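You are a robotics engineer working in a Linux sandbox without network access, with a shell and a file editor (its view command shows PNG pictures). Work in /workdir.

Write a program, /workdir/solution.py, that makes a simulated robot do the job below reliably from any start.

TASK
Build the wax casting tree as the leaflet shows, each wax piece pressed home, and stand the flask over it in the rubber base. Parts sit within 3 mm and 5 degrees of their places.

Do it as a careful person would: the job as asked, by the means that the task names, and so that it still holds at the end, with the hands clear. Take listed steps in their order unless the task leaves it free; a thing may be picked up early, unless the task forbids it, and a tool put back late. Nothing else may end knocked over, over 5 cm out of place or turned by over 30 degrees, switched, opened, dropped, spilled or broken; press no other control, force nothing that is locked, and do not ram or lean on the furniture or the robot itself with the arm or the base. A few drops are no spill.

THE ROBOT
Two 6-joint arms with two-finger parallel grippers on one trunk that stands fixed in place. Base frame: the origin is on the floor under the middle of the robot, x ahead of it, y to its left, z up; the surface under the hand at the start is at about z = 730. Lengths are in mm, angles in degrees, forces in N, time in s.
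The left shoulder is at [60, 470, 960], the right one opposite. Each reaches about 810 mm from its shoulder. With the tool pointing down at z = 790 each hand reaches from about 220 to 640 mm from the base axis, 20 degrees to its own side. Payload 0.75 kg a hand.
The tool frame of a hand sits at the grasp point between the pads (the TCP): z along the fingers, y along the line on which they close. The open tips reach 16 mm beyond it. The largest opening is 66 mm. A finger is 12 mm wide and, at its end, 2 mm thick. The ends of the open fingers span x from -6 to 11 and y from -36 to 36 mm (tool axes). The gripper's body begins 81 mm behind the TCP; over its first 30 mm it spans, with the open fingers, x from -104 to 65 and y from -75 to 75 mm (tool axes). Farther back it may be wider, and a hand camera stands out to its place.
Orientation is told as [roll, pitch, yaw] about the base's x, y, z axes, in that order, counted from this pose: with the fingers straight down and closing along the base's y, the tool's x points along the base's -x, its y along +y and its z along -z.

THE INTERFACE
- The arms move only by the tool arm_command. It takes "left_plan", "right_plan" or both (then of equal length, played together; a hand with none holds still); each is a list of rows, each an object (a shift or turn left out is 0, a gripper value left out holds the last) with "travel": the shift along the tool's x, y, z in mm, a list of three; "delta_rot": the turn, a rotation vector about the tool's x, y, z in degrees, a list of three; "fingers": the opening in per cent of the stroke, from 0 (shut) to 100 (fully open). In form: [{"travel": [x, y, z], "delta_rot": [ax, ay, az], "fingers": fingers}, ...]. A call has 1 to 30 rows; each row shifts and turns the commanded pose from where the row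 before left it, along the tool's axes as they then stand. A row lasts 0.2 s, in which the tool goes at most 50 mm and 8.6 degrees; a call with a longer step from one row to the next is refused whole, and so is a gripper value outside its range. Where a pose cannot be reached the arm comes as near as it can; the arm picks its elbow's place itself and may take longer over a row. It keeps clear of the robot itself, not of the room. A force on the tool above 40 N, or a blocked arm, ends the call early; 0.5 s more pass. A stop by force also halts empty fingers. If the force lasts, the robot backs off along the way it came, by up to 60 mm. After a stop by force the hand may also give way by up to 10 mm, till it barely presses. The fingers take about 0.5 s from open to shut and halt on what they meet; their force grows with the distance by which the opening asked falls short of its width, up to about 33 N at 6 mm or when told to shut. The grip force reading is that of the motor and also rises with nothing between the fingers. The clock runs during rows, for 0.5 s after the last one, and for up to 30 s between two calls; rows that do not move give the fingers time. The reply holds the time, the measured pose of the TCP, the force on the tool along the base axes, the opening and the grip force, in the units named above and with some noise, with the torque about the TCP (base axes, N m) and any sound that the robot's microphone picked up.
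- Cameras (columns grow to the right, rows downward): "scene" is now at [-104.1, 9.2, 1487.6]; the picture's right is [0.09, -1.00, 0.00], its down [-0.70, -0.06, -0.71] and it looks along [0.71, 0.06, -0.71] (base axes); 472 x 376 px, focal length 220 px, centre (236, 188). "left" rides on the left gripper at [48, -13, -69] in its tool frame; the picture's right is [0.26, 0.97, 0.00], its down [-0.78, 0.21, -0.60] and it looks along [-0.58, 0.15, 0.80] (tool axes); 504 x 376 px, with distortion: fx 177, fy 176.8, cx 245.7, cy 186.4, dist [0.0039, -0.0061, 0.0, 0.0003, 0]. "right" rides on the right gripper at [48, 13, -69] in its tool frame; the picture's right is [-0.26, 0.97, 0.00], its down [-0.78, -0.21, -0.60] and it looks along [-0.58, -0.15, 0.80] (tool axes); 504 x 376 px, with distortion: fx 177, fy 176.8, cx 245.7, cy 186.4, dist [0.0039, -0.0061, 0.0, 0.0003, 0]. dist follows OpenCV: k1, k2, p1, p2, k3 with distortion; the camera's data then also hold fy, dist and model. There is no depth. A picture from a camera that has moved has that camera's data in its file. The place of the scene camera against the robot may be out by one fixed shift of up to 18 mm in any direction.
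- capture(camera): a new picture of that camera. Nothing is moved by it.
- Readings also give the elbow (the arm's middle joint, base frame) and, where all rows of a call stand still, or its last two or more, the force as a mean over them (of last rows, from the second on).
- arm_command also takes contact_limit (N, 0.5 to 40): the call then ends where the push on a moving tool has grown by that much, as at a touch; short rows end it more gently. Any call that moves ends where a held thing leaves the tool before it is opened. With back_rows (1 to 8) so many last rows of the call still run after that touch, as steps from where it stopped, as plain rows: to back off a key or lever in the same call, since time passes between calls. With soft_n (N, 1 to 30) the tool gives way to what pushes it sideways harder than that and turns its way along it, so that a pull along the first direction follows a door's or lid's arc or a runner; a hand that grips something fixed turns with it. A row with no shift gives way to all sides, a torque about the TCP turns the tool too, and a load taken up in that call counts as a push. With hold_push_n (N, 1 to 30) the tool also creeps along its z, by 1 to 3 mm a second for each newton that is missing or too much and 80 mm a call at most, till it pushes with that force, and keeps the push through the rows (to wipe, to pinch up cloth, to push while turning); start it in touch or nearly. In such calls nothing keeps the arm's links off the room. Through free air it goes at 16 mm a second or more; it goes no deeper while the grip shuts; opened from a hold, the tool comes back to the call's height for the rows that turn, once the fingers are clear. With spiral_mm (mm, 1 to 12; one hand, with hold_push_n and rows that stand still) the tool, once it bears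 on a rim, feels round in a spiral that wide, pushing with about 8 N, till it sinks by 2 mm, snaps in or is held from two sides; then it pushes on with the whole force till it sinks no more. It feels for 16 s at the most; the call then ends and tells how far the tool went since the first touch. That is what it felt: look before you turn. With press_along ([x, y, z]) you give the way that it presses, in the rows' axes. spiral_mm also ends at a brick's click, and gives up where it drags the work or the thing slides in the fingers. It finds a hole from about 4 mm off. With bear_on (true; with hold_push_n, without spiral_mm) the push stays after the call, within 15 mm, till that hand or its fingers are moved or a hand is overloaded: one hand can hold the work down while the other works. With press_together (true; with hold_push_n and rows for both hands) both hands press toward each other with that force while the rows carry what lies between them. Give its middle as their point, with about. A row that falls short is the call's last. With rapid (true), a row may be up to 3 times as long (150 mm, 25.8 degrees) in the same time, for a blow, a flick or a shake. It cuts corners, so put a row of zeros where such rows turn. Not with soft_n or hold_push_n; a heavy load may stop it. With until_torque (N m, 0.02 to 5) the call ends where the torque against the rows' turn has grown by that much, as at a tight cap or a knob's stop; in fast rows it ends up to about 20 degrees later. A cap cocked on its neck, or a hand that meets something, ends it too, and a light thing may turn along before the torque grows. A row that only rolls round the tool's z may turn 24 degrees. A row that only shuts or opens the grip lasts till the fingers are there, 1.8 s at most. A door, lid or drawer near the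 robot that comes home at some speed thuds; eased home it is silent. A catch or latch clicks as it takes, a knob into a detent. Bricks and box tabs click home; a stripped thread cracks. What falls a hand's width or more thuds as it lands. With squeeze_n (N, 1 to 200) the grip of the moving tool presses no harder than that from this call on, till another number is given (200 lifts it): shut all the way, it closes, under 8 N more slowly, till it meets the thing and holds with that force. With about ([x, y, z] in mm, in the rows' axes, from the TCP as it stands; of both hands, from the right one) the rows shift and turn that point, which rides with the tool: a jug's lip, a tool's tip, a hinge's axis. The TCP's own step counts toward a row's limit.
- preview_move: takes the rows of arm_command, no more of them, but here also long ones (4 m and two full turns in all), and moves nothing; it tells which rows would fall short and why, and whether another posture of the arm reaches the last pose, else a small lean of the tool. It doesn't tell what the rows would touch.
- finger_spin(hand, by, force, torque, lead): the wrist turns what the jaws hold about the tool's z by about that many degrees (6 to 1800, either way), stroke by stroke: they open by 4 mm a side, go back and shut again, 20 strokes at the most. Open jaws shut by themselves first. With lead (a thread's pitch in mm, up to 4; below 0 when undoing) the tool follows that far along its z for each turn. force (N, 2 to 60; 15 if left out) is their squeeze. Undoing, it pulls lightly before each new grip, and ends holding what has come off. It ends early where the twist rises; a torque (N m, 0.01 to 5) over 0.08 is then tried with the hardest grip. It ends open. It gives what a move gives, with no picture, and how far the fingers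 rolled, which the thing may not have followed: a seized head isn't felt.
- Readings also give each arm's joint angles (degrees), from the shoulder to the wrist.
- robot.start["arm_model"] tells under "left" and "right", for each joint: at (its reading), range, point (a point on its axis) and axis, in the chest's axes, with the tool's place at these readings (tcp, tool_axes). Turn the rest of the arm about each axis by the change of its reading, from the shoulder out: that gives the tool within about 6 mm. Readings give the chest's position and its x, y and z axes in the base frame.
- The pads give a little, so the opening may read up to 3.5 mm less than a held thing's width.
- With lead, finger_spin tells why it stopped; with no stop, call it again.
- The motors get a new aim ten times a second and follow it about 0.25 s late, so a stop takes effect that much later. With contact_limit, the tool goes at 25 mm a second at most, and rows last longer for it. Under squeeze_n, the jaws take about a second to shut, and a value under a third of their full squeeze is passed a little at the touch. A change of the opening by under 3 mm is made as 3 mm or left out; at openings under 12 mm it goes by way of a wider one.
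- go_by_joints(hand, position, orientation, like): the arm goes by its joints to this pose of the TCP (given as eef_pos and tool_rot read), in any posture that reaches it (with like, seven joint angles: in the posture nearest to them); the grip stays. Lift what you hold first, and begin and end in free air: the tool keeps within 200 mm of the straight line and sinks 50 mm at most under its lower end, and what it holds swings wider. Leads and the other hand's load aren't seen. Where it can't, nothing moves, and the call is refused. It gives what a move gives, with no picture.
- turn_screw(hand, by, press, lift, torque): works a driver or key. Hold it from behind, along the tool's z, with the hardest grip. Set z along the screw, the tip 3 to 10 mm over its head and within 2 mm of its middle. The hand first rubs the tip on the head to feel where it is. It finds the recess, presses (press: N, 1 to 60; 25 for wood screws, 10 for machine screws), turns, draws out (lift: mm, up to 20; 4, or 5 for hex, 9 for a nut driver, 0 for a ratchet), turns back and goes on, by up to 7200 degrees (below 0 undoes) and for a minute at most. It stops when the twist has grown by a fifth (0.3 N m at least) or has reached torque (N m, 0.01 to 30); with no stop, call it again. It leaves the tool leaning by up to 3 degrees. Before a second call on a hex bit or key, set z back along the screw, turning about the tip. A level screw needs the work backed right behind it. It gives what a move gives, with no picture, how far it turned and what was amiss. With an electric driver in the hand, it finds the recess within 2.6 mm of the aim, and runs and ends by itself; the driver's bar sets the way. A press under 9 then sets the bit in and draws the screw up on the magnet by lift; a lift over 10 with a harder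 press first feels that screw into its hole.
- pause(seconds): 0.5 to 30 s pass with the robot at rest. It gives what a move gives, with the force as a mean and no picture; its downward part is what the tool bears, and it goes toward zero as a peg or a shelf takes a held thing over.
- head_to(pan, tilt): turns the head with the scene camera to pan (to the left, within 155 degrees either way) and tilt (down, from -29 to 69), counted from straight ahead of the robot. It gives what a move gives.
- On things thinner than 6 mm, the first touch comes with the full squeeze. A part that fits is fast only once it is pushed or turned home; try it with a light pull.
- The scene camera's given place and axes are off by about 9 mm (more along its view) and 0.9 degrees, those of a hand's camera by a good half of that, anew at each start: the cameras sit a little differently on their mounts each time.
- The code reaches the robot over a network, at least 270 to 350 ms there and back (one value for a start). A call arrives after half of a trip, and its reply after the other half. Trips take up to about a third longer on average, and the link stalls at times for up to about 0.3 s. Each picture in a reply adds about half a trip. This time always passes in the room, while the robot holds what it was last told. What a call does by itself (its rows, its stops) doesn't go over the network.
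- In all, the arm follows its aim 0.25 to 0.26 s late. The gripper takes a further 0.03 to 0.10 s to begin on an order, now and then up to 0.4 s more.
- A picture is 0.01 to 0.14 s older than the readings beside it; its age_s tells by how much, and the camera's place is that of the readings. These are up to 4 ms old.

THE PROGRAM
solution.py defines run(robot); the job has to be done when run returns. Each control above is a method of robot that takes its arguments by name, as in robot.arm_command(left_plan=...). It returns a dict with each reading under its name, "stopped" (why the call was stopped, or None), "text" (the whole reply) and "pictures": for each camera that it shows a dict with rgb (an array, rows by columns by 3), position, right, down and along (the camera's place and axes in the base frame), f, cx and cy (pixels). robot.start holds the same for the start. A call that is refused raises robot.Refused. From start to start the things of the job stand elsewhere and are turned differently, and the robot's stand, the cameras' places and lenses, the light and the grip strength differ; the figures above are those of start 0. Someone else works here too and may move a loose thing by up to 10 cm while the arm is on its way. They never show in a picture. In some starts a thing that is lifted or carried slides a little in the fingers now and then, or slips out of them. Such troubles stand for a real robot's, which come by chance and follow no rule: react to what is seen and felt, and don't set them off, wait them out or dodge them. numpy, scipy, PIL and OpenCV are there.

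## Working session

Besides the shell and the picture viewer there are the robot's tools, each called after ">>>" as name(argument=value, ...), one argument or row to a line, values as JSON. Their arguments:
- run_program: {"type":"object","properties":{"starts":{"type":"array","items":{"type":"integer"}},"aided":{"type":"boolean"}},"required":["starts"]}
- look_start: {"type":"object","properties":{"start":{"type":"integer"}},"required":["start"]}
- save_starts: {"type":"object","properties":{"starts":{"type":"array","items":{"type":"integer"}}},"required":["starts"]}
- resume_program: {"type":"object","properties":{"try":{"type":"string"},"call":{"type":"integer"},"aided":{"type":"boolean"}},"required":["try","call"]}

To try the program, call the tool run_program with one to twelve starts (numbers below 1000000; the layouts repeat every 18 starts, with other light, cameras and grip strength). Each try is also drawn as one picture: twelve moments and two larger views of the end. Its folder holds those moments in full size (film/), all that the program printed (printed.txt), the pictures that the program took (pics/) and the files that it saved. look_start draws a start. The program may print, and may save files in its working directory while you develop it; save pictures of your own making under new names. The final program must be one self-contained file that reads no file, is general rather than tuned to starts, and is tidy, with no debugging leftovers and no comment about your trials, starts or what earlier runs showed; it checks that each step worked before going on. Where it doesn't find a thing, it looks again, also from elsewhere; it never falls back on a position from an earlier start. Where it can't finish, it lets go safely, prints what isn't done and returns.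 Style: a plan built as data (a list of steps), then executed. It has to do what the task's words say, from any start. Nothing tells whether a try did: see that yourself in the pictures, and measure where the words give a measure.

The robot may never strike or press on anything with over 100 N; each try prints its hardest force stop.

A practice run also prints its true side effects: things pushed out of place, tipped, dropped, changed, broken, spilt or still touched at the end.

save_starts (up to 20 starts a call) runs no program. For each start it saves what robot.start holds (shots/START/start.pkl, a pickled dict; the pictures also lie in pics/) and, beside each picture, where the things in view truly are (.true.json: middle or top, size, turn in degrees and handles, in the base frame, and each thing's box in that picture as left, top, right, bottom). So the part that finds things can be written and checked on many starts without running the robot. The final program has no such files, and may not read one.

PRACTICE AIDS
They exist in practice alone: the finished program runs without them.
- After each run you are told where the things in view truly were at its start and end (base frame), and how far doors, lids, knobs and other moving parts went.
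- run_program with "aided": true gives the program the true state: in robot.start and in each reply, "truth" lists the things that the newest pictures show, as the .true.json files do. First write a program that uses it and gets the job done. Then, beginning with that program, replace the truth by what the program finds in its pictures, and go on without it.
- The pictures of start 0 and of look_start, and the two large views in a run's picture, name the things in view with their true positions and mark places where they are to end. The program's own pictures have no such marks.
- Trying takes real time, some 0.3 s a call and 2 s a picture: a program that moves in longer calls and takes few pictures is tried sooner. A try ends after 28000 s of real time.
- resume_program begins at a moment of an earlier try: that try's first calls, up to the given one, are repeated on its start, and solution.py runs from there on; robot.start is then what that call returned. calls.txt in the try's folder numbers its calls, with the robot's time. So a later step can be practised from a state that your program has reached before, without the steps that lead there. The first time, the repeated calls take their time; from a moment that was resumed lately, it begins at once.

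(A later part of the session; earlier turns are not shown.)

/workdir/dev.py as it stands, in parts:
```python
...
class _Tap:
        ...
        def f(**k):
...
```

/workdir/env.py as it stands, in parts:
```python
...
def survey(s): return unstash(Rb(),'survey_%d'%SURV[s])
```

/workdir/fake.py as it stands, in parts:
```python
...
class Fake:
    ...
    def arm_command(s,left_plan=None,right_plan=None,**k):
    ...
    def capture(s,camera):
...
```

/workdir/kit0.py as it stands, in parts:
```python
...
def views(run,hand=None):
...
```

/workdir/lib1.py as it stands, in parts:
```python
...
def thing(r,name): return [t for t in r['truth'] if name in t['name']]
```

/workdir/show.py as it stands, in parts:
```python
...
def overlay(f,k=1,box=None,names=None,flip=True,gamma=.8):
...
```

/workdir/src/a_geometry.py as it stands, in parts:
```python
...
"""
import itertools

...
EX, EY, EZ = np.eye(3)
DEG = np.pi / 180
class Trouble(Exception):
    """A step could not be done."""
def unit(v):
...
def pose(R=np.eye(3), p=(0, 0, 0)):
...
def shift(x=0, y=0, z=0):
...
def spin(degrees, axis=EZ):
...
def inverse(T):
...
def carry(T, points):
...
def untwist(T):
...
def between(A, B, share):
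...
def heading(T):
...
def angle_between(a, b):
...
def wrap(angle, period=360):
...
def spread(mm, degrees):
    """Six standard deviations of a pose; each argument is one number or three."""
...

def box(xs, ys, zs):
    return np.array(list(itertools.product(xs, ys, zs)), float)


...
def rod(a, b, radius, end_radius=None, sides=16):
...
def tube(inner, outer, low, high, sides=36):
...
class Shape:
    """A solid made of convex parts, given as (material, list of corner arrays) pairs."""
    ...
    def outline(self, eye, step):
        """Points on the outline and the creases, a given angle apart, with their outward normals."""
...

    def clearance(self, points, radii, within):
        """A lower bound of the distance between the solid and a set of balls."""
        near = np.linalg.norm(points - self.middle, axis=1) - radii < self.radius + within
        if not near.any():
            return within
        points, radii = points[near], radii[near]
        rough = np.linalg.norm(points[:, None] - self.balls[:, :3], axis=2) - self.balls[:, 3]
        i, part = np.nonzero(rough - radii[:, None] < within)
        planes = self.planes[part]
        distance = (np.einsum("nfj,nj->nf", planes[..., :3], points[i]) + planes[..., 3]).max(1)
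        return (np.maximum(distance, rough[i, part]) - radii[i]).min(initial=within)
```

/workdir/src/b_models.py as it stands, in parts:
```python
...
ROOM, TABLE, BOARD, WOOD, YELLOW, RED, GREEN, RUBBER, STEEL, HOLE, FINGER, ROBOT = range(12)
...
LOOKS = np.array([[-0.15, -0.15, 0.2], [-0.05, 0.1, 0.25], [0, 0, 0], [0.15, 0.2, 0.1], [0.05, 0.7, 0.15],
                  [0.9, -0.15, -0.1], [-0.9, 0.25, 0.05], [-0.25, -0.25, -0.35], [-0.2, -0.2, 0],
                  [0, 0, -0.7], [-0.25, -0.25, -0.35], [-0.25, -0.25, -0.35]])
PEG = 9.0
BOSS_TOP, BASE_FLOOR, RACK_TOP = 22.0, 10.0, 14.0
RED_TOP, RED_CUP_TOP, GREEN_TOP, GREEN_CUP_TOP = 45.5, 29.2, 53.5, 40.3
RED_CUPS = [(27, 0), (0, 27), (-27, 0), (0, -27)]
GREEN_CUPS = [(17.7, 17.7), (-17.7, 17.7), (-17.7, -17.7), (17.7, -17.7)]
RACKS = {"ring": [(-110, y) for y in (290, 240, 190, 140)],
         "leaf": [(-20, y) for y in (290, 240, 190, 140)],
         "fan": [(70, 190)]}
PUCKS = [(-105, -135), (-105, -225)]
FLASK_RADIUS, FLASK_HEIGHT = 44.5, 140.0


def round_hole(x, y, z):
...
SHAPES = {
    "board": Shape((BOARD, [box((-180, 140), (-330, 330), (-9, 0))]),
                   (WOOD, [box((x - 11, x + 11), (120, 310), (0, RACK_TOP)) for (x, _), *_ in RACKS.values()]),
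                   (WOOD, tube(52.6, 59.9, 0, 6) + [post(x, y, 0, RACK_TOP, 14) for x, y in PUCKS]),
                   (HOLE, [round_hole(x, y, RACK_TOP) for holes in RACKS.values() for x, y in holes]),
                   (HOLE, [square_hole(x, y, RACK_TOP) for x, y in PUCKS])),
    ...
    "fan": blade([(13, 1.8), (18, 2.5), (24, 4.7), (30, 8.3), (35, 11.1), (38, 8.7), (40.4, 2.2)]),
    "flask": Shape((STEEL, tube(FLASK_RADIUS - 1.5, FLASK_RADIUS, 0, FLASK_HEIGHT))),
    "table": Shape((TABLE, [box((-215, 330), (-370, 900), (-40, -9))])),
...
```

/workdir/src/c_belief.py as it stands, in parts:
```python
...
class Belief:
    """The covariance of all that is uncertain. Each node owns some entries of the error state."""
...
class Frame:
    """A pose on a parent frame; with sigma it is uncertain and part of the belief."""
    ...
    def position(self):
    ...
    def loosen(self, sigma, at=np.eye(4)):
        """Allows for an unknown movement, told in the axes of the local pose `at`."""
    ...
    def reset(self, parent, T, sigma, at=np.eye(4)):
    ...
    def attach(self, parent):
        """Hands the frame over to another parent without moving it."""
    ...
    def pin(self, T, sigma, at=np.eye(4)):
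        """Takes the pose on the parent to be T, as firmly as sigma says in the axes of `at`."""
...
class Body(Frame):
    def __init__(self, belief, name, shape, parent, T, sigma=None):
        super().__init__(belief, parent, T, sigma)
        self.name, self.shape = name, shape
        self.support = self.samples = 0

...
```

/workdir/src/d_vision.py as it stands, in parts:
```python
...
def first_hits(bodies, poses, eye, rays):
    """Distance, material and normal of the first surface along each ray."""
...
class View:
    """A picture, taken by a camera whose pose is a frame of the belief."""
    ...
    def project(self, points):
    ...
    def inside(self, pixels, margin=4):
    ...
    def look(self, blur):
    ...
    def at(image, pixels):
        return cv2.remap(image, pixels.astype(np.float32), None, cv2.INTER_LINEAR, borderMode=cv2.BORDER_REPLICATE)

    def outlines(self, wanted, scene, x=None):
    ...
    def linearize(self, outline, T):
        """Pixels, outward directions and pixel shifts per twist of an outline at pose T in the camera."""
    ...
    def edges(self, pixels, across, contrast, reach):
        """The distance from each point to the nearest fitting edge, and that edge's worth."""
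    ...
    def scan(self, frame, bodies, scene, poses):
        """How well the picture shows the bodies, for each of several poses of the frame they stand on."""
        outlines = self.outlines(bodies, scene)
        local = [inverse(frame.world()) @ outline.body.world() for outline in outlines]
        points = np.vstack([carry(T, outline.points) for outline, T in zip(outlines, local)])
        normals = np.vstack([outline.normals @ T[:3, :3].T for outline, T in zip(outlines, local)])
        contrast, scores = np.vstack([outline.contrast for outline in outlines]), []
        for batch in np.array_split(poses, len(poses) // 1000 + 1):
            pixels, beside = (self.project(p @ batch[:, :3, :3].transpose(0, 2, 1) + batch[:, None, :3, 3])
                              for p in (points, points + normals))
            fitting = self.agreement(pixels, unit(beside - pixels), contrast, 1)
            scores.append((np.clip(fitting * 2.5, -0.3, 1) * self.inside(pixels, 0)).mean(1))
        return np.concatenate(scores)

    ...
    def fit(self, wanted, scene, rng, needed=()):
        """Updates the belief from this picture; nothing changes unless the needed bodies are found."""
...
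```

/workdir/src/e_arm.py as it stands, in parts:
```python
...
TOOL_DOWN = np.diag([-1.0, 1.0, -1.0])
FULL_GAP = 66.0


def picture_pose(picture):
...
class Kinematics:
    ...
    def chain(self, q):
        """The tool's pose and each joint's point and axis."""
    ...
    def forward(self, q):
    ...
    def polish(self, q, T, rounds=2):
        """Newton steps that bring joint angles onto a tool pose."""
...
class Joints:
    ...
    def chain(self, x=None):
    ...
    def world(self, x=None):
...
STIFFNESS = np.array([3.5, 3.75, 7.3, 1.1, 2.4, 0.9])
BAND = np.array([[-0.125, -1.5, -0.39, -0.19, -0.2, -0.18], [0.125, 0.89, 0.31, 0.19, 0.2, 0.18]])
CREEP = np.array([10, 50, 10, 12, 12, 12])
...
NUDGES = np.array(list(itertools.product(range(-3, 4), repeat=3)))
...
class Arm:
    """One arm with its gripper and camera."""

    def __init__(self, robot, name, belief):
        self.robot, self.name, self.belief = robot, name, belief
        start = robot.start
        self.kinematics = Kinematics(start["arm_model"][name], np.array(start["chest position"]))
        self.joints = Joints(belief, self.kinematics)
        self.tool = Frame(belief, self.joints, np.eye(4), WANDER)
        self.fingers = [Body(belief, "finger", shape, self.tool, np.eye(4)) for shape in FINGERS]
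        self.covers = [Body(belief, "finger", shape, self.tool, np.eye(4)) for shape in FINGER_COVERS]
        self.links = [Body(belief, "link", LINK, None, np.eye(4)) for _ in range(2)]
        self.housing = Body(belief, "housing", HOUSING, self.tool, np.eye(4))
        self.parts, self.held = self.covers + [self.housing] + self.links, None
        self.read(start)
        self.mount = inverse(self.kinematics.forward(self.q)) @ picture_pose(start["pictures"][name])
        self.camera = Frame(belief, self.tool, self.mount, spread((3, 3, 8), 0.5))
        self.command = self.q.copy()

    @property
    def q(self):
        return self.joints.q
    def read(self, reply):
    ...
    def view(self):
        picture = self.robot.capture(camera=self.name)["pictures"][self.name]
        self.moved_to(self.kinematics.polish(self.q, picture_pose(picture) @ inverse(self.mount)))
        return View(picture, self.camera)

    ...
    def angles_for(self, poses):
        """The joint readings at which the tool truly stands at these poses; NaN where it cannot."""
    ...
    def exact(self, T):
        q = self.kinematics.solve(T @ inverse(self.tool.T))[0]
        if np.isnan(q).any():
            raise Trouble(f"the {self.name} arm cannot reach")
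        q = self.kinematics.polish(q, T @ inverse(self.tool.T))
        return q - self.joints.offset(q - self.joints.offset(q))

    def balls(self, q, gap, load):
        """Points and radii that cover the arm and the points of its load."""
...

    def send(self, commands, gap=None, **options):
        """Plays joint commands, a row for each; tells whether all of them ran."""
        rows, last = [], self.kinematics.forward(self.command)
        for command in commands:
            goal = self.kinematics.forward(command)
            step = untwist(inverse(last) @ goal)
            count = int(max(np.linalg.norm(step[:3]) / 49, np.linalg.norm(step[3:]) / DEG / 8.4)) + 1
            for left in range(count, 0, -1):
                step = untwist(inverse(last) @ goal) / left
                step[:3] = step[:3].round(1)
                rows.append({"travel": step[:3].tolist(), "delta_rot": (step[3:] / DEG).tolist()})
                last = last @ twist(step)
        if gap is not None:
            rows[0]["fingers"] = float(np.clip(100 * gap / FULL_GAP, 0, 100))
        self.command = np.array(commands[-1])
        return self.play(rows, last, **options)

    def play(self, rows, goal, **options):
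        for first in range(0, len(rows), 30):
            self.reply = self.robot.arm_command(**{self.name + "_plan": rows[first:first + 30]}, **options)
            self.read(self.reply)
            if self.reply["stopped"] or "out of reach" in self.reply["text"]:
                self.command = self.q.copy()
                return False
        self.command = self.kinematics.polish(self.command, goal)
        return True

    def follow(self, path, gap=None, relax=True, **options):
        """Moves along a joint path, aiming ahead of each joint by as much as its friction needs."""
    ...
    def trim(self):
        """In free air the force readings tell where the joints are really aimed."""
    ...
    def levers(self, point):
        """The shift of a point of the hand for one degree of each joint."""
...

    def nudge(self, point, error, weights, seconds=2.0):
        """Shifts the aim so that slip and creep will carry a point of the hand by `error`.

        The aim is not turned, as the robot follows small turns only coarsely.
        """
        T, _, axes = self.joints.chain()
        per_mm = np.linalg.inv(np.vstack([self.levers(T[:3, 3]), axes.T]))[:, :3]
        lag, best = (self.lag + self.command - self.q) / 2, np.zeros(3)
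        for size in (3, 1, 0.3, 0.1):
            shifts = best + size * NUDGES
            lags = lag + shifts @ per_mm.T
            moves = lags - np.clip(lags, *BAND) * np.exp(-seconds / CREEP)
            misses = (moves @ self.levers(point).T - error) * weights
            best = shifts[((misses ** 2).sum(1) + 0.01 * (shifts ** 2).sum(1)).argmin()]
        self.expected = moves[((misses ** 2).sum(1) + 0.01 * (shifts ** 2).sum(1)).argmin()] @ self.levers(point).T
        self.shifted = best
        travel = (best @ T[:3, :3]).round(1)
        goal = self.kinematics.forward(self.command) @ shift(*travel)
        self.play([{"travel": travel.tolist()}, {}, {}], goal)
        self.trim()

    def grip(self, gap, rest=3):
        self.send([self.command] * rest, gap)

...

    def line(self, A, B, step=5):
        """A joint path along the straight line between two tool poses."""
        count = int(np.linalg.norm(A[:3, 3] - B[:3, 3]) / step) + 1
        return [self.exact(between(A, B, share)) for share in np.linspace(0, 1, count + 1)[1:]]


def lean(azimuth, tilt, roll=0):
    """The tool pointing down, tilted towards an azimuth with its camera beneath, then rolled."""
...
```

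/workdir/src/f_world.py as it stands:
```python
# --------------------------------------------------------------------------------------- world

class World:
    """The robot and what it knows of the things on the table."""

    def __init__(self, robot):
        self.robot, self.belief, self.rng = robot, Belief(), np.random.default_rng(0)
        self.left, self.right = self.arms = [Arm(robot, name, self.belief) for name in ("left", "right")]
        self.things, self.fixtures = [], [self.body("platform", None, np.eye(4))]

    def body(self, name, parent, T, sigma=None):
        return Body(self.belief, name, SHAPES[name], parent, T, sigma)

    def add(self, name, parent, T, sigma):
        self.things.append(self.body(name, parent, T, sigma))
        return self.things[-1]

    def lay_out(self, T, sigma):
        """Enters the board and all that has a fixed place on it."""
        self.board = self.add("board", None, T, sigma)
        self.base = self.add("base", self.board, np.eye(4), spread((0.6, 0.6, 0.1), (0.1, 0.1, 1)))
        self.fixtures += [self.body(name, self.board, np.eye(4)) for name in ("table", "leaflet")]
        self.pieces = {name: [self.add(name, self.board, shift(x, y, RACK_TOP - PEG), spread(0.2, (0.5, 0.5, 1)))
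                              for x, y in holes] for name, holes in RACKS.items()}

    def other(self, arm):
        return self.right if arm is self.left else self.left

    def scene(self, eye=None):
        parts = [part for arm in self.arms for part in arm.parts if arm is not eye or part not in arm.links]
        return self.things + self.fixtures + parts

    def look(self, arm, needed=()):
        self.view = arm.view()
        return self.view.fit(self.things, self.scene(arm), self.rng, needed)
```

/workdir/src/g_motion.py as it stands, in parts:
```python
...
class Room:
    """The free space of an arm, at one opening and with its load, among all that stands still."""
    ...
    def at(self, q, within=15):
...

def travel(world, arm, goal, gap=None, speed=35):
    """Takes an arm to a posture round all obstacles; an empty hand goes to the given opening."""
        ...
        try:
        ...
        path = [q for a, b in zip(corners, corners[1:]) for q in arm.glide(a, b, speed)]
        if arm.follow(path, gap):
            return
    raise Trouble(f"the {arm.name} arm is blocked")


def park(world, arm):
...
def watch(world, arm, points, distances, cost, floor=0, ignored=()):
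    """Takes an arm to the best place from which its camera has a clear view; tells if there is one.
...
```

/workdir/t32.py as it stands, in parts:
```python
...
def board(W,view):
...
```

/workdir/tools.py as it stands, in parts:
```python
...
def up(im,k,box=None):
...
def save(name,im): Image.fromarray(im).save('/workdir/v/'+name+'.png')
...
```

View /workdir/v/a.png

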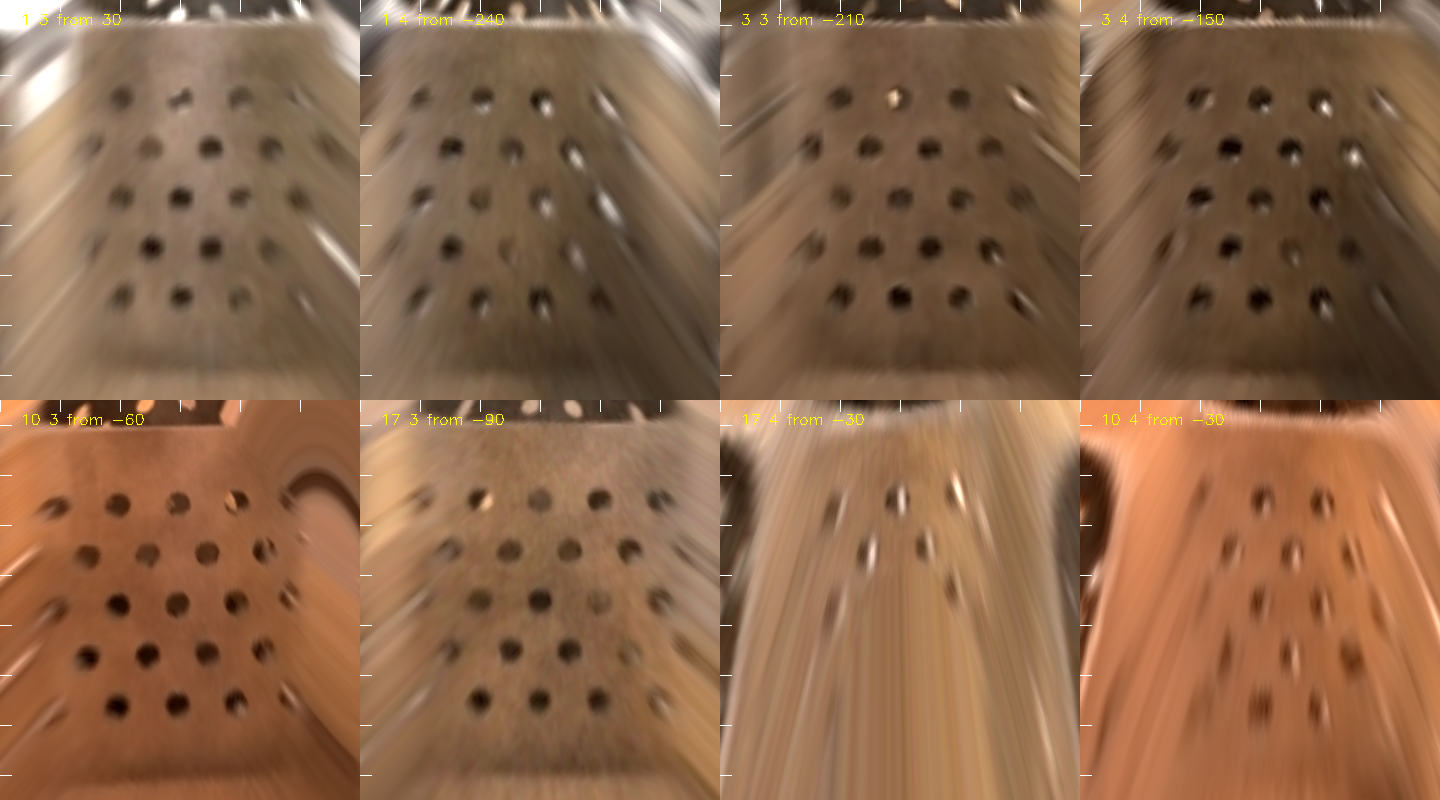

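```bash
cd /workdir; python3 - <<'EOF'
s=open('src/b_models.py').read()
s=s.replace('''FLASK_RADIUS, FLASK_HEIGHT = 44.5, 140.0
''','''FLASK_RADIUS, FLASK_HEIGHT = 44.5, 140.0
FLASK_HOLES = [(angle + 15 * (row % 2), 30 + 20 * row) for row in range(5) for angle in range(0, 360, 30)]
''')
s=s.replace('''Shape((STEEL, tube(FLASK_RADIUS - 1.5, FLASK_RADIUS, 0, FLASK_HEIGHT))),''','''Shape((STEEL, tube(FLASK_RADIUS - 1.5, FLASK_RADIUS, 0, FLASK_HEIGHT)),
                   (HOLE, [carry(spin(angle), rod([FLASK_RADIUS, 0, z], [FLASK_RADIUS + 0.15, 0, z], 5, sides=10))
                           for angle, z in FLASK_HOLES])),''')
s=s.replace("[-0.2, -0.2, 0],","[-0.08, -0.08, -0.15],")
open('src/b_models.py','w').write(s)
s=open('src/a_geometry.py').read()
s=s.replace('''    def clearance(self''','''    def filling(self, step):
        """A grid of points that fills the solid."""
        grid = box(*[np.arange(low + step / 2, high, step) for low, high in zip(self.corners.min(0), self.corners.max(0))])
        return grid[np.any([(grid @ p[:, :3].T + p[:, 3]).max(1) < 0 for p in self.planes], axis=0)]

    def clearance(self''')
open('src/a_geometry.py','w').write(s)
EOF
cat > src/h_search.py <<'EOF'
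# -------------------------------------------------------------------------------------- search

WORK_AREA = np.array([[-235, -390], [170, 325]])


class Snapshot:
    """A picture tied to the board, with all that was known to be in it; used to find a lost thing."""

    def __init__(self, world, view, lost):
        self.view, self.camera = view, inverse(world.board.world()) @ view.camera.world()
        self.eye = self.camera[:3, 3]
        self.scene = [body for body in world.scene() if body is not lost and body.name != "link"]
        self.poses = [inverse(world.board.world()) @ body.world() for body in self.scene]
        bare = box(range(-170, 140, 15), range(-320, 330, 15), [0])
        pixels = self.pixels(bare)
        bare = pixels[view.inside(pixels) & (self.hits(bare)[1] == BOARD)]
        self.tint = np.median(view.at(view.look(0), bare[None])[0], axis=0) if len(bare) else np.zeros(3)

    def pixels(self, points):
        return self.view.pixels(carry(inverse(self.camera), points))

    def hits(self, points):
        return first_hits(self.scene, self.poses, self.eye, unit(points - self.eye))

    def stain(self, points, material):
        """How surely the picture has the colour of a wax at each point, from 0 to 1."""
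        pixels, colour = self.pixels(points), LOOKS[material, :2]
        change = (self.view.at(self.view.look(0), pixels[None])[0] - self.tint)[:, :2]
        return np.clip((change @ colour / (colour @ colour) - 0.3) / 0.3, 0, 1) * self.view.inside(pixels, 1)

    def spot_wax(self, shape, rejected):
        """Where the largest unexplained patch of a wax part's colour lies."""
        xs, ys = [np.arange(low, high, 2.5) for low, high in WORK_AREA.T]
        points = box(xs, ys, [0.4 * shape.radius])
        stain = self.stain(points, shape.material[0])
        marked = np.flatnonzero(stain)
        stain[marked] *= np.isin(self.hits(points[marked])[1], (TABLE, BOARD, WOOD, RUBBER, STEEL))
        for body, T in zip(self.scene, self.poses):
            if body.shape.material[0] == shape.material[0]:
                aside = np.cross(unit(points[marked] - self.eye), carry(T, body.shape.middle) - self.eye)
                stain[marked] *= np.linalg.norm(aside, axis=1) > body.shape.radius
        for place in rejected:
            stain *= np.linalg.norm(points - place, axis=1) > 30
        density = cv2.GaussianBlur(stain.reshape(len(xs), len(ys)), (0, 0), shape.radius / 6).ravel()
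        return points[density.argmax()] if density.max() > 0.04 else None

    def spot_flask(self):
        """The pose at which the flask's pattern of holes best matches the picture."""
        holes = np.array([hole for hole in FLASK_HOLES if abs(wrap(hole[0])) < 50], float)
        places = box(*[np.arange(low, high, 3.0) for low, high in WORK_AREA.T], [0])
        places[:, 2] = np.where((places[:, 0] < -180) | (places[:, 1] < -330), -9, 0)
        facing = np.arctan2(*(self.eye - places).T[1::-1]) / DEG
        light, best = self.view.look(0)[..., 2].copy(), (0, None)
        for yaw in np.arange(-15, 15, 5):
            samples = []
            for side in (0, -15, 15):
                angles = (facing[:, None] + yaw + holes[:, 0] + side) * DEG
                offsets = np.stack([FLASK_RADIUS * np.cos(angles), FLASK_RADIUS * np.sin(angles),
                                    np.broadcast_to(holes[:, 1], angles.shape)], -1)
                samples.append(self.view.at(light, self.pixels(places[:, None] + offsets).reshape(400, -1, 2)
                                            if False else self.pixels(places[:, None] + offsets)))
            centre, left, right = samples
            score = (np.clip(np.minimum(left, right) - centre - np.abs(left - right) / 2, -0.03, 0.08)).mean(1)
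            if score.max() > best[0]:
                best = score.max(), shift(*places[score.argmax()]) @ spin(facing[score.argmax()] + yaw)
        return best


def match_silhouettes(snapshots, shape, middle, rng):
    """The pose near a place at which a wax part best covers its colour in all the snapshots."""
    cell, cells = shape.radius / 13, 48
    filling = shape.filling(0.75 * cell)
    centroid, screens = filling.mean(0), []
    for shot in snapshots:
        along = unit(middle - shot.eye)
        across = unit(np.cross(along, EZ))
        axes, far = np.array([across, np.cross(along, across), along]), np.linalg.norm(middle - shot.eye)
        points = middle + box(*[(np.arange(cells) + 0.5 - cells / 2) * cell] * 2, [0]) @ axes
        distance, material, _ = shot.hits(points)
        free = (distance > far - 15) & (material != shape.material[0]) & shot.view.inside(shot.pixels(points))
        screens.append((axes, far, ((shot.stain(points, shape.material[0]) - 0.4) * free).astype(np.float32)))

    def cover(turns, shifts):
        total = 0
        for axes, far, worth in screens:
            seen = ((axes @ turns.as_matrix()) @ (filling - centroid).T + (shifts @ axes.T)[..., None]).astype(np.float32)
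            i, j = np.clip(seen[:, :2] * (far / cell) / (far + seen[:, 2:]) + cells / 2, 0, cells - 1).astype(int).swapaxes(0, 1)
            covered = np.zeros((len(shifts), cells * cells), np.float32)
            np.put_along_axis(covered, i * cells + j, 1, axis=1)
            total = total + covered @ worth
        return total

    grid = box(*[(np.arange(cells) + 0.5 - cells / 2) * cell] * 2)
    centres = [np.maximum(worth, 1e-6) @ grid[:, :2] / np.maximum(worth, 1e-6).sum() for _, _, worth in screens]
    offset = np.linalg.lstsq(np.vstack([axes[:2] for axes, _, _ in screens]), np.concatenate(centres), rcond=0.1)[0]
    turns, shifts = Rotation.random(3000, random_state=rng), np.tile(offset, (3000, 1))
    for keep, size in zip((100, 50, 30, 20, 10, 5, 3, 1), (1, 0.8, 0.6, 0.5, 0.4, 0.3, 0.2, 0)):
        best = np.argsort(-cover(turns, shifts))[:keep]
        pick = np.r_[best, rng.choice(best, 600)]
        jitter = rng.standard_normal((len(pick), 6)) * spread(1.3 * cell, 9) * size * (np.arange(len(pick)) >= keep)[:, None]
        turns, shifts = Rotation.from_rotvec(jitter[:, 3:]) * turns[pick], shifts[pick] + jitter[:, :3]
    return pose(turns[0].as_matrix(), middle + shifts[0]) @ shift(*-centroid)


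EOF
sed -i 's/^def box(xs, ys, zs):/def box(*ranges):/; s/itertools.product(xs, ys, zs)/itertools.product(*ranges)/' src/a_geometry.py
cat > t35.py <<'EOF'
from env import *
FL={1:(42,-158,41),3:(74,-167,-80),4:(-174,9,38),10:(30,-285,118),17:(13,-303,135)}
TI={1:((-130,-103),(-51,-270)),3:((-70,-114),(-80,-356)),4:((46,-295),(50,-144)),10:((-202,-150),(-109,14)),17:((-127,-351),(-85,-199))}
def shots(W,lost=None):
    out=[]
    for v in W.views:
        S=Snapshot(W,v,lost);out.append(S)
        for b,T in zip(S.scene,range(len(S.poses))): pass
        sc=[x for x in v.scene if x[0]!='link'];S.poses[:len(sc)]=[x[2] for x in sc]
    return out
if __name__=='__main__':
  for s in FL:
    W=survey(s);SS=shots(W)
    for i,S in enumerate(SS):
        t0=time.time();sc,T=S.spot_flask();t1=time.time()
        r=[S.spot_wax(SHAPES[n],[]) for n in('red','green','ring')]
        print(s,i,'%.3f'%sc,(T[:2,3]-FL[s][:2]).round(),'%.0f'%wrap(heading(T)-FL[s][2],30),'%.1fs'%(t1-t0),[None if p is None else (p[:2]-t).round() for p,t in zip(r,TI[s]+((0,0),))],'%.1fs'%(time.time()-t1))
EOF
export OMP_NUM_THREADS=1 OPENBLAS_NUM_THREADS=1; sed -i 's/samples.append(self.view.at(light, self.pixels(places\[:, None\] + offsets).reshape(400, -1, 2)/samples.append(self.view.at(light, self.pixels(places[:, None] + offsets)))/; /if False else/d' src/h_search.py; python3 t35.py
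```

```text
Traceback (most recent call last):
  File "/workdir/t35.py", line 16, in <module>
    r=[S.spot_wax(SHAPES[n],[]) for n in('red','green','ring')]
       ~~~~~~~~~~^^^^^^^^^^^^^^
  File "<string>", line 1094, in spot_wax
  File "<string>", line 1087, in stain
  File "<string>", line 442, in at
cv2.error: OpenCV(4.12.0) /io/opencv/modules/imgproc/src/imgwarp.cpp:1713: error: (-215:Assertion failed) dst.cols < SHRT_MAX && dst.rows < SHRT_MAX && src.cols < SHRT_MAX && src.rows < SHRT_MAX in function 'remap'
```

```bash
cd /workdir; python3 - <<'EOF'
s=open('src/d_vision.py').read()
s=s.replace('''        return cv2.remap(image, pixels.astype(np.float32), None, cv2.INTER_LINEAR, borderMode=cv2.BORDER_REPLICATE)
''','''        """The image's values at an array of pixels of any shape."""
        count, depth = pixels.size // 2, image.shape[2:]
        rows = np.zeros((count // 500 + 1, 500, 2), np.float32)
        rows.reshape(-1, 2)[:count] = pixels.reshape(-1, 2)
        values = cv2.remap(image, rows, None, cv2.INTER_LINEAR, borderMode=cv2.BORDER_REPLICATE)
        return values.reshape(-1, *depth)[:count].reshape(*pixels.shape[:-1], *depth)
''')
open('src/d_vision.py','w').write(s)
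s=open('src/h_search.py').read()
s=s.replace("view.at(view.look(0), bare[None])[0]","view.at(view.look(0), bare)").replace("self.view.at(self.view.look(0), pixels[None])[0]","self.view.at(self.view.look(0), pixels)")
open('src/h_search.py','w').write(s)
EOF
export OMP_NUM_THREADS=1 OPENBLAS_NUM_THREADS=1; python3 t35.py
```

```text
1 0 0.051 [ 2. -1.] -1 4.6s [array([ 8., -2.]), array([ 11., -10.]), array([-120.,  170.])] 0.2s
1 1 0.077 [-1. -1.] -1 3.5s [None, None, array([ 68., 242.])] 0.1s
1 2 0.077 [-1. -1.] 1 3.9s [array([ -8., -14.]), None, array([-102., -128.])] 0.2s
1 3 0.061 [ 2. -1.] 1 4.4s [array([8., 0.]), array([  8., -10.]), array([-112.,  120.])] 0.2s
1 4 0.041 [-1. -1.] -3 4.1s [array([18., 16.]), array([8., 5.]), array([-110.,  122.])] 0.2s
3 0 0.022 [ 3. -1.] 1 4.3s [array([ 8., -6.]), array([-2.,  4.]), array([ 62., 230.])] 0.2s
3 1 0.080 [ 0. -4.] -2 3.1s [array([ 30., -14.]), None, array([ 62., 242.])] 0.2s
3 2 0.073 [ 0. -1.] 0 3.3s [array([-2., -6.]), None, None] 0.1s
3 3 0.070 [ 0. -1.] -1 3.8s [array([5., 2.]), array([-2., 14.]), array([ 68., 122.])] 0.1s
3 4 0.067 [ 0. -1.] -3 2.9s [array([0., 4.]), None, array([-110.,  122.])] 0.1s
4 0 0.033 [2. 0.] 3 3.8s [array([12., -8.]), array([15., -6.]), array([-118.,  165.])] 0.1s
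4 1 0.011 [-52. 111.] -12 3.5s [None, array([ 10., -18.]), array([ 62., 222.])] 0.1s
4 2 0.015 [-22. 288.] 12 3.8s [None, array([  5., -18.]), array([ 62., 238.])] 0.1s
4 3 0.026 [59. 48.] -14 3.5s [array([ 9., -8.]), array([12., -4.]), array([ 68., 122.])] 0.1s
4 4 0.028 [   5. -279.] 14 2.4s [array([6., 8.]), array([28.,  4.]), array([-105., -138.])] 0.1s
10 0 0.036 [5. 0.] -1 4.2s [array([-0., -2.]), array([12.,  4.]), array([-118.,  222.])] 0.2s
10 1 0.058 [ 5. -3.] 10 3.2s [None, None, array([ 62., 280.])] 0.2s
10 2 0.080 [-4.  0.] -7 4.0s [array([12.,  5.]), array([ -6., -14.]), array([-102., -128.])] 0.2s
10 3 0.080 [2. 0.] 2 3.6s [array([10.,  5.]), array([ 6., 14.]), array([ 70., 120.])] 0.2s
10 4 0.047 [-1.  0.] -2 4.4s [array([ 7., -8.]), array([-4., 18.]), array([ 70., 122.])] 0.3s
17 0 0.037 [4. 0.] -0 3.3s [array([-0.,  4.]), array([12., -6.]), array([ 62., 268.])] 0.2s
17 1 0.043 [-32. -27.] -8 2.5s [None, None, array([ 62., 240.])] 0.1s
17 2 0.027 [-248.  588.] -7 2.6s [None, None, array([ 70., 235.])] 0.2s
17 3 0.068 [-2.  0.] -7 2.5s [array([ 4., 11.]), array([ 8., -6.]), array([-102., -240.])] 0.1s
17 4 0.026 [-218.    6.] 10 2.4s [None, array([15., 34.]), array([ 70., 122.])] 0.1s
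```

```bash
cd /workdir; cat > t36.py <<'EOF'
from t35 import *
from show import overlay
ims=[]
for s in FL:
    W=survey(s);SS=shots(W)
    for n in('red','green'):
        t0=time.time();p=SS[0].spot_wax(SHAPES[n],[]);T=match_silhouettes([SS[i] for i in(2,3,4)],SHAPES[n],p,W.rng);t1=time.time()
        b=W.add(n,W.board,T,spread(2,5));b.reset(W.board,T,spread(2,5),shift(z=25));o=''
        for i in(3,4,2):
            v=W.views[i];v.fit([b],[b,W.board],W.rng);o+=' %.2f/%d'%(b.support,b.samples)
        x=untwist(inverse(T@shift(z=25))@b.T@shift(z=25))
        print(s,n,'%.1fs'%(t1-t0),'tilt %.0f -> %.0f'%(angle_between(T[:3,2],EZ),angle_between(b.T[:3,2],EZ)),b.T[:3,3].round(),'low %.1f'%carry(b.T,b.shape.corners)[:,2].min(),'moved',np.linalg.norm(x[:3]).round(1),(np.linalg.norm(x[3:])/DEG).round(),o)
        v=W.views[3];o=v.outlines([b],[b])
        if o:
            P=v.project(carry(b.world(),o[0].points));c=P.mean(0);ims.append(overlay(dict(rgb=v.rgb,pts=[(n,P,np.ones(len(P)))],call=s,note=n,ok=1),3,np.r_[c-45,c+45].round()))
    sc,T=SS[0].spot_flask();b=W.add('flask',W.board,T,spread((4,4,1),(.3,.3,4)));o=''
    for i in(3,4,2,1):
        v=W.views[i];v.fit([b],[b,W.board]+W.fixtures[1:],W.rng);o+=' %.2f/%d %s'%(b.support,b.samples,(b.T[:2,3]-FL[s][:2]).round(1))
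    print('flask',o)
    v=W.views[3];o=v.outlines([b],[b,W.board]+W.fixtures[1:])[0];P,m,_=v.linearize(o,inverse(v.camera.world())@b.world());e,w=v.edges(P,m,o.contrast,1.5);c=P.mean(0)
    ims.append(overlay(dict(rgb=v.rgb,pts=[('f',P,w*(abs(e)<1))],call=s,note='',ok=1),2,np.r_[c-67,c+67].round()))
save('a',grid(ims,5))
EOF
export OMP_NUM_THREADS=1 OPENBLAS_NUM_THREADS=1; python3 t36.py
```

```text
1 red 2.9s tilt 87 -> 84 [-145. -129.   14.] low -9.3 moved 2.7 5.0  0.47/47 0.03/11 0.46/98
1 green 2.6s tilt 97 -> 93 [ -70. -250.   29.] low -3.7 moved 0.8 4.0  0.80/105 0.30/50 0.03/67
flask  0.47/305 [ 0.6 -0.3] 0.40/277 [ 0.4 -0.2] 0.60/287 [-0.  -0.3] 0.53/264 [ 0.1 -0.1]
3 red 2.6s tilt 2 -> 4 [ -71. -115.    1.] low 0.5 moved 0.5 2.0  0.57/195 0.58/150 0.63/105
3 green 2.1s tilt 51 -> 54 [ -86. -329.   -1.] low -3.1 moved 1.8 3.0  0.90/97 0.00/0 0.17/57
flask  0.52/323 [ 0.7 -0.3] 0.48/275 [ 0.3 -0.3] 0.64/305 [ 0.2 -0.4] 0.55/280 [ 0.1 -0.3]
4 red 3.5s tilt 1 -> 1 [  42. -291.    5.] low 5.2 moved 1.8 2.0  0.74/124 0.53/196 0.00/0
4 green 3.7s tilt 2 -> 2 [  50. -144.   -0.] low -0.6 moved 0.8 4.0  0.72/139 0.01/149 0.80/68
flask  0.31/124 [1.4 2.8] 0.11/22 [1.4 2.8] 0.00/0 [1.4 2.8] 0.00/0 [1.4 2.8]
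10 red 2.5s tilt 37 -> 38 [-188. -153.   -5.] low -7.8 moved 0.5 2.0  0.75/81 0.81/102 0.83/80
10 green 2.8s tilt 0 -> 2 [-109.   12.    1.] low 1.0 moved 0.6 2.0  0.70/153 0.47/95 0.72/140
flask  0.47/251 [1.2 0.8] 0.29/216 [1.  0.8] 0.63/258 [0.5 1. ] 0.46/113 [0.3 1. ]
17 red 4.4s tilt 42 -> 39 [-132. -331.    1.] low -1.5 moved 1.9 4.0  0.86/52 0.00/0 0.00/0
17 green 2.6s tilt 92 -> 86 [ -64. -170.   33.] low 12.0 moved 3.5 7.0  0.34/137 0.49/15 0.00/0
flask  0.51/320 [ 0.3 -0.1] 0.27/145 [ 0.2 -0.5] 0.00/0 [ 0.2 -0.5] 0.47/48 [ 0.1 -0.5]
```

View /workdir/v/a.png

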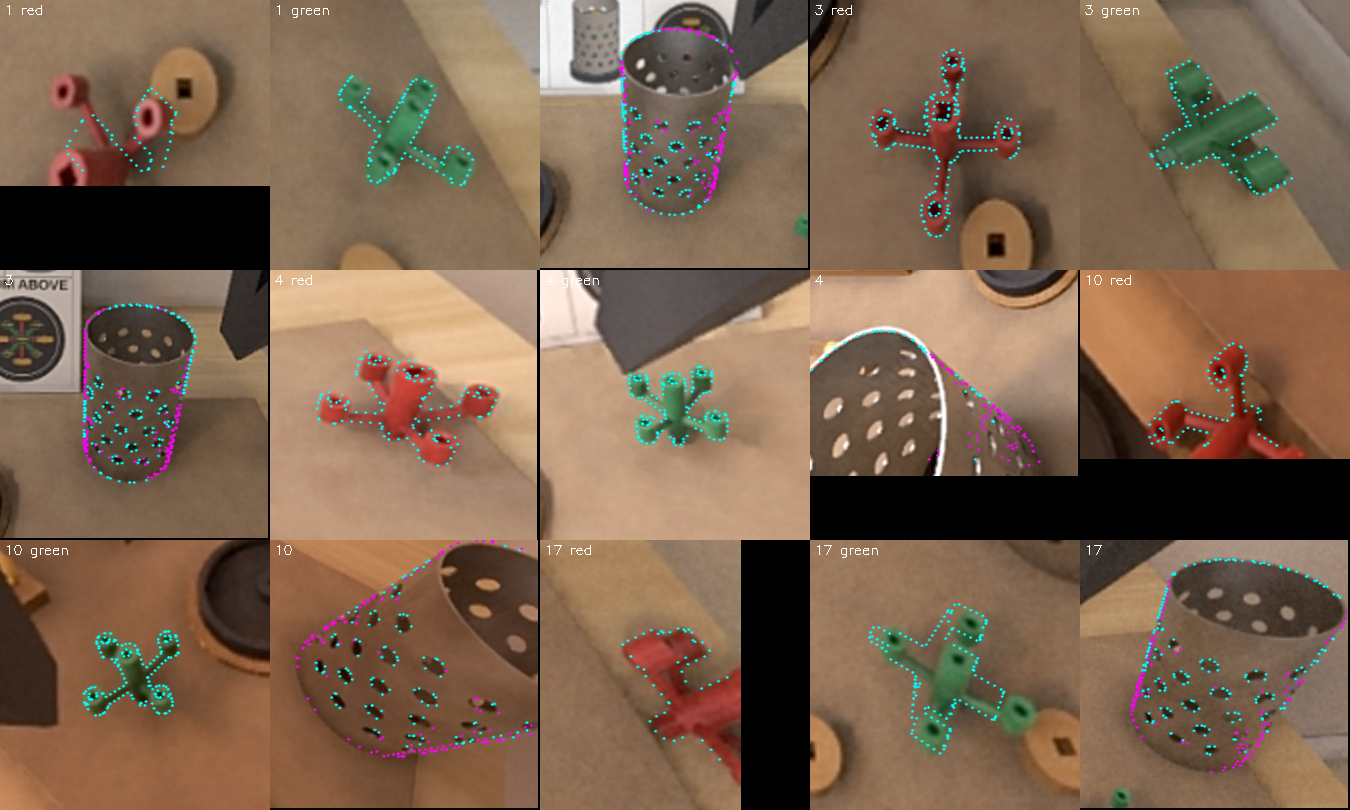

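```bash
cd /workdir; python3 - <<'EOF'
import re
# ---- arm
s=open('src/e_arm.py').read()
s=s.replace('''    def __init__(self, robot, name, belief):
        self.robot, self.name, self.belief = robot, name, belief
        start = robot.start
''','''    def __init__(self, world, name):
        self.world, self.name, self.belief = world, name, world.belief
        start, belief = world.robot.start, world.belief
''')
s=s.replace('''        self.command = self.q.copy()

    @property''','''        self.command = self.q.copy()
        View(start["pictures"][name], self.camera).fit(self.fingers, self.fingers, world.rng)

    @property''')
s=s.replace('picture = self.robot.capture(camera=self.name)["pictures"][self.name]','picture = self.world.ask("capture", camera=self.name)["pictures"][self.name]')
s=s.replace('''            self.reply = self.robot.arm_command(**{self.name + "_plan": rows[first:first + 30]}, **options)
            self.read(self.reply)
            if self.reply["stopped"] or "out of reach" in self.reply["text"]:''','''            reply = self.world.ask("arm_command", **{self.name + "_plan": rows[first:first + 30]})
            if reply["stopped"] or "out of reach" in reply["text"]:''')
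s=s.replace(', **options','')
a=s.index('    def nudge(');b=s.index('    def grip(')
s=s[:a]+'''    def nudge(self, point, error, weights):
        """Shifts the aim so that slip and creep will carry a point of the hand by `error`.

        The aim is not turned, as the robot follows small turns only coarsely.
        """
        T, _, axes = self.joints.chain()
        per_mm = np.linalg.inv(np.vstack([self.levers(T[:3, 3]), axes.T]))[:, :3]
        lag, best = (self.lag + self.command - self.q) / 2, np.zeros(3)
        band = np.minimum(BAND[0], lag), np.maximum(BAND[1], lag)
        for size in (3, 1, 0.3, 0.1):
            shifts = best + size * NUDGES
            lags = lag + shifts @ per_mm.T
            moves = lags - np.clip(lags, *band) * np.exp(-2 / CREEP)
            misses = (moves @ self.levers(point).T - error) * weights
            best = shifts[((misses ** 2).sum(1) + 0.01 * (shifts ** 2).sum(1)).argmin()]
        travel = (best @ T[:3, :3]).round(1)
        self.play([{"travel": travel.tolist()}, {}, {}], self.kinematics.forward(self.command) @ shift(*travel))

    def press(self, point, force, advance):
        """Aims the joints so that a point of the hand bears straight down and is free to go sideways."""
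        goal = self.exact(shift(z=-advance) @ self.tool.world())
        torques = self.levers(point).T @ (-force * EZ) / DEG / 1000
        aim = goal + torques / STIFFNESS + np.clip((goal - self.q) * 5, *BAND)
        aim[1] = min(aim[1], SHOULDER_STOP)
        self.send([(self.command + aim) / 2] + [aim] * 3)

    def slacken(self):
        self.send(list(np.linspace(self.command, self.q, 4)[1:]) + [self.q] * 2)

'''+s[b:]
a=s.index('    def line(');b=s.index('def lean(')
s=s[:a]+'''    def slide(self, goal, step=5, relax=True):
        """Moves the tool along a straight line; step is in mm a row."""
        start = self.tool.world()
        way = untwist(inverse(start) @ goal)
        count = int(max(np.linalg.norm(way[:3]), 2 * np.linalg.norm(way[3:]) / DEG) / step) + 1
        if not self.follow([self.exact(between(start, goal, (i + 1) / count)) for i in range(count)], relax=relax):
            raise Trouble(f"the {self.name} arm was stopped")


'''+s[b:]
s=s.replace('''FULL_GAP = 66.0
''','''FULL_GAP, SHOULDER_STOP = 66.0, 69.5
''')
s=s.replace('''        q = self.kinematics.polish(q, T @ inverse(self.tool.T))
''','''        q = self.kinematics.polish(q, T @ inverse(self.tool.T))
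''')
open('src/e_arm.py','w').write(s)

open('src/f_world.py','w').write('''# --------------------------------------------------------------------------------------- world

class Lost(Trouble):
    """A thing is not where it was believed to be."""

    def __init__(self, body):
        super().__init__(f"the {body.name} is not where it was")
        self.body = body


class World:
    """The robot and what it knows of the things on the table."""

    def __init__(self, robot):
        self.robot, self.belief, self.rng = robot, Belief(), np.random.default_rng(0)
        self.left, self.right = self.arms = [Arm(self, name) for name in ("left", "right")]
        self.board = self.body("board", None, np.eye(4), spread(1, 1))
        self.base = self.body("base", self.board, np.eye(4), spread((0.6, 0.6, 0.1), (0.1, 0.1, 1)))
        self.stock = {name: [self.body(name, self.board, shift(x, y, RACK_TOP - PEG), spread(0.2, (0.5, 0.5, 1)))
                             for x, y in holes] for name, holes in RACKS.items()}
        self.stock |= {name: [self.body(name, self.board, np.eye(4), spread(1, 1))] for name in LOOSE}
        self.red, self.green, self.flask = (self.stock[name][0] for name in LOOSE)
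        self.things, self.fixtures, self.sounds = [], [self.body("platform", None, np.eye(4))], []

    def body(self, name, parent, T, sigma=None):
        return Body(self.belief, name, SHAPES[name], parent, T, sigma)

    def ask(self, control, **arguments):
        """Calls the robot and takes in the readings and sounds of its reply."""
        try:
            reply = getattr(self.robot, control)(**arguments)
        except self.robot.Refused as reason:
            raise Trouble(f"{control} was refused: {reason}") from None
        if reply.get("heard"):
            self.sounds.append(reply["heard"])
        for arm in self.arms:
            if arm.name + "_eef_pos" in reply:
                arm.read(reply)
        return reply

    def other(self, arm):
        return self.right if arm is self.left else self.left

    def scene(self, eye=None):
        parts = [part for arm in self.arms for part in arm.parts if arm is not eye or part not in arm.links]
        return self.things + self.fixtures + parts

    def fit(self, view, eye=None, needed=()):
        """Fits all known things to a picture, and counts how often a thing was missed in its place."""
        found = view.fit(self.things, self.scene(eye), self.rng, needed)
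        for body in self.things:
            if found and body.samples > 60 and not 0.15 < body.support < 0.3:
                body.misses = body.misses + 1 if body.support < 0.2 else 0
        return found

    def look(self, arm, needed=()):
        return self.fit(arm.view(), arm, needed)


''')
s=open('src/c_belief.py').read()
s=s.replace("self.support = self.samples = 0","self.support = self.samples = self.misses = 0\n        self.grip = self.seat = None")
open('src/c_belief.py','w').write(s)
s=open('src/b_models.py').read()
s=s.replace('PUCKS = [','LOOSE = ("red", "green", "flask")\nPUCKS = [')
open('src/b_models.py','w').write(s)

s=open('src/g_motion.py').read()
a=s.index('    def __init__');b=s.index('    def at(')
s=s[:a]+'''    def __init__(self, world, arm, gap, spare=(), alone=False):
        bodies = [body for body in world.things + world.fixtures if body not in spare and body is not arm.held]
        self.solids = [(body.shape, inverse(body.world()), 0) for body in bodies]
        self.solids += [(body.shape, inverse(body.world()), 12) for body in world.other(arm).parts if not alone]
        self.arm, self.gap, self.rng = arm, gap, world.rng
        carried = arm.held and arm.held not in spare
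        self.load = carry(arm.held.T, arm.held.shape.probes) if carried else np.zeros((0, 3))

'''+s[b:]
s=s.replace('''        if arm.follow(path, gap):
            return
''','''        done = arm.follow(path, gap)
        check_hold(arm)
        if done:
            return
''')
s=s.replace('''def travel(world''','''def check_hold(arm):
    if arm.held and arm.gap < arm.held.grip.width * 0.5 - 0.5:
        raise Lost(arm.held)


def travel(world''')
open('src/g_motion.py','w').write(s)

s=open('src/h_search.py').read()
a=s.index('    def spot_flask');b=s.index('def match_silhouettes')
s=s[:a]+'''    def spot_flask(self, area, rejected):
        """The pose within an area at which the flask's pattern of holes best matches the picture."""
        holes = np.array([hole for hole in FLASK_HOLES if abs(wrap(hole[0])) < 40], float)
        places = box(*[np.arange(low, high, 3.0) for low, high in area.T], [0])
        places[(places[:, 0] < -200) | (places[:, 1] < -350), 2] = -9
        for place in rejected:
            places = places[np.linalg.norm((places - place)[:, :2], axis=1) > 15]
        facing = np.arctan2(*(self.eye - places).T[1::-1]) / DEG
        light, scores, yaws = self.view.look(0)[..., 2].copy(), [], np.arange(-15, 15, 5)
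        for yaw in yaws:
            angles = (facing[:, None] + yaw + holes[:, 0] + np.reshape([0, -15, 15], (3, 1, 1))) * DEG
            wall = np.stack([np.cos(angles), np.sin(angles), 0 * angles], -1) * FLASK_RADIUS + holes[:, 1:] * EZ
            pixels = self.pixels(places[:, None] + wall)
            hole, left, right = self.view.at(light, pixels)
            depth = np.minimum(left, right) - hole - np.abs(left - right) / 2
            scores.append((np.clip(depth, -0.03, 0.08) * self.view.inside(pixels).all(0)).mean(1))
        i, j = np.unravel_index(np.argmax(scores), np.shape(scores))
        return shift(*places[j]) @ spin(facing[j] + yaws[i]) if scores[i][j] > 0.01 else None

    def spot(self, body, rejected):
        """Roughly where the middle of a lost thing is, on the board; None if it is not to be seen."""
        if body.name != "flask":
            return self.spot_wax(body.shape, rejected)
        T = self.spot_flask(WORK_AREA, rejected)
        return None if T is None else carry(T, body.shape.middle)


'''+s[b:]
a=s.index('    turns, shifts = Rotation.random')
s=s[:a]+'''    tilts = np.r_[np.zeros(200), rng.uniform(0, 60, 1000), np.arccos(rng.uniform(-1, 0.5, 1800)) / DEG]
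    turns = Rotation.from_euler("ZYZ", np.c_[rng.uniform(0, 360, 3000), tilts, rng.uniform(0, 360, 3000)], degrees=True)
    shifts = np.tile(offset, (len(tilts), 1))
    scores = cover(turns, shifts)
    best = np.concatenate([group[np.argsort(-scores[group])[:12]] for group in np.split(np.arange(3000), [200, 1200])])
    for keep, size in zip((36, 24, 12, 8, 4, 3, 2, 1), (1, 0.8, 0.6, 0.5, 0.4, 0.3, 0.2, 0.2)):
        pick = np.repeat(best, 700 // len(best)).reshape(len(best), -1)
        jitter = rng.standard_normal((*pick.shape, 6)) * spread(1.3 * cell, 8) * size
        jitter[:, 0] = 0
        jitter = jitter.reshape(-1, 6)
        turns, shifts = Rotation.from_rotvec(jitter[:, 3:]) * turns[pick.ravel()], shifts[pick.ravel()] + jitter[:, :3]
        scores = cover(turns, shifts)
        best = scores.reshape(pick.shape).argmax(1) + np.arange(len(pick)) * pick.shape[1]
        best = best[np.argsort(-scores[best])[:keep]]
    return pose(turns[best[0]].as_matrix(), middle + shifts[best[0]]) @ shift(*-centroid)


def overview(world):
    """A picture of the scene camera with both arms out of its way."""
    for arm in world.arms:
        park(world, arm)
    return View(world.ask("capture", camera="scene")["pictures"]["scene"], world.head)


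def behold(world, arm, place, radius, distance, direction, floor):
    """Fits a picture of a place on the board, taken as nearly as may be from a given direction."""
    points = carry(world.board.world(), place + radius * np.array([EX, -EX, EY, -EY]) + 0.5 * radius * EZ)
    wanted = points.mean(0) + distance * unit(direction)
    cost = lambda eyes: np.linalg.norm(eyes - wanted, axis=1) / distance
    if not watch(world, arm, points, (0.7 * distance, 1.6 * distance), cost, floor):
        return None
    view = arm.view()
    world.fit(view, arm)
    return view


def nearest_free_arm(world, place):
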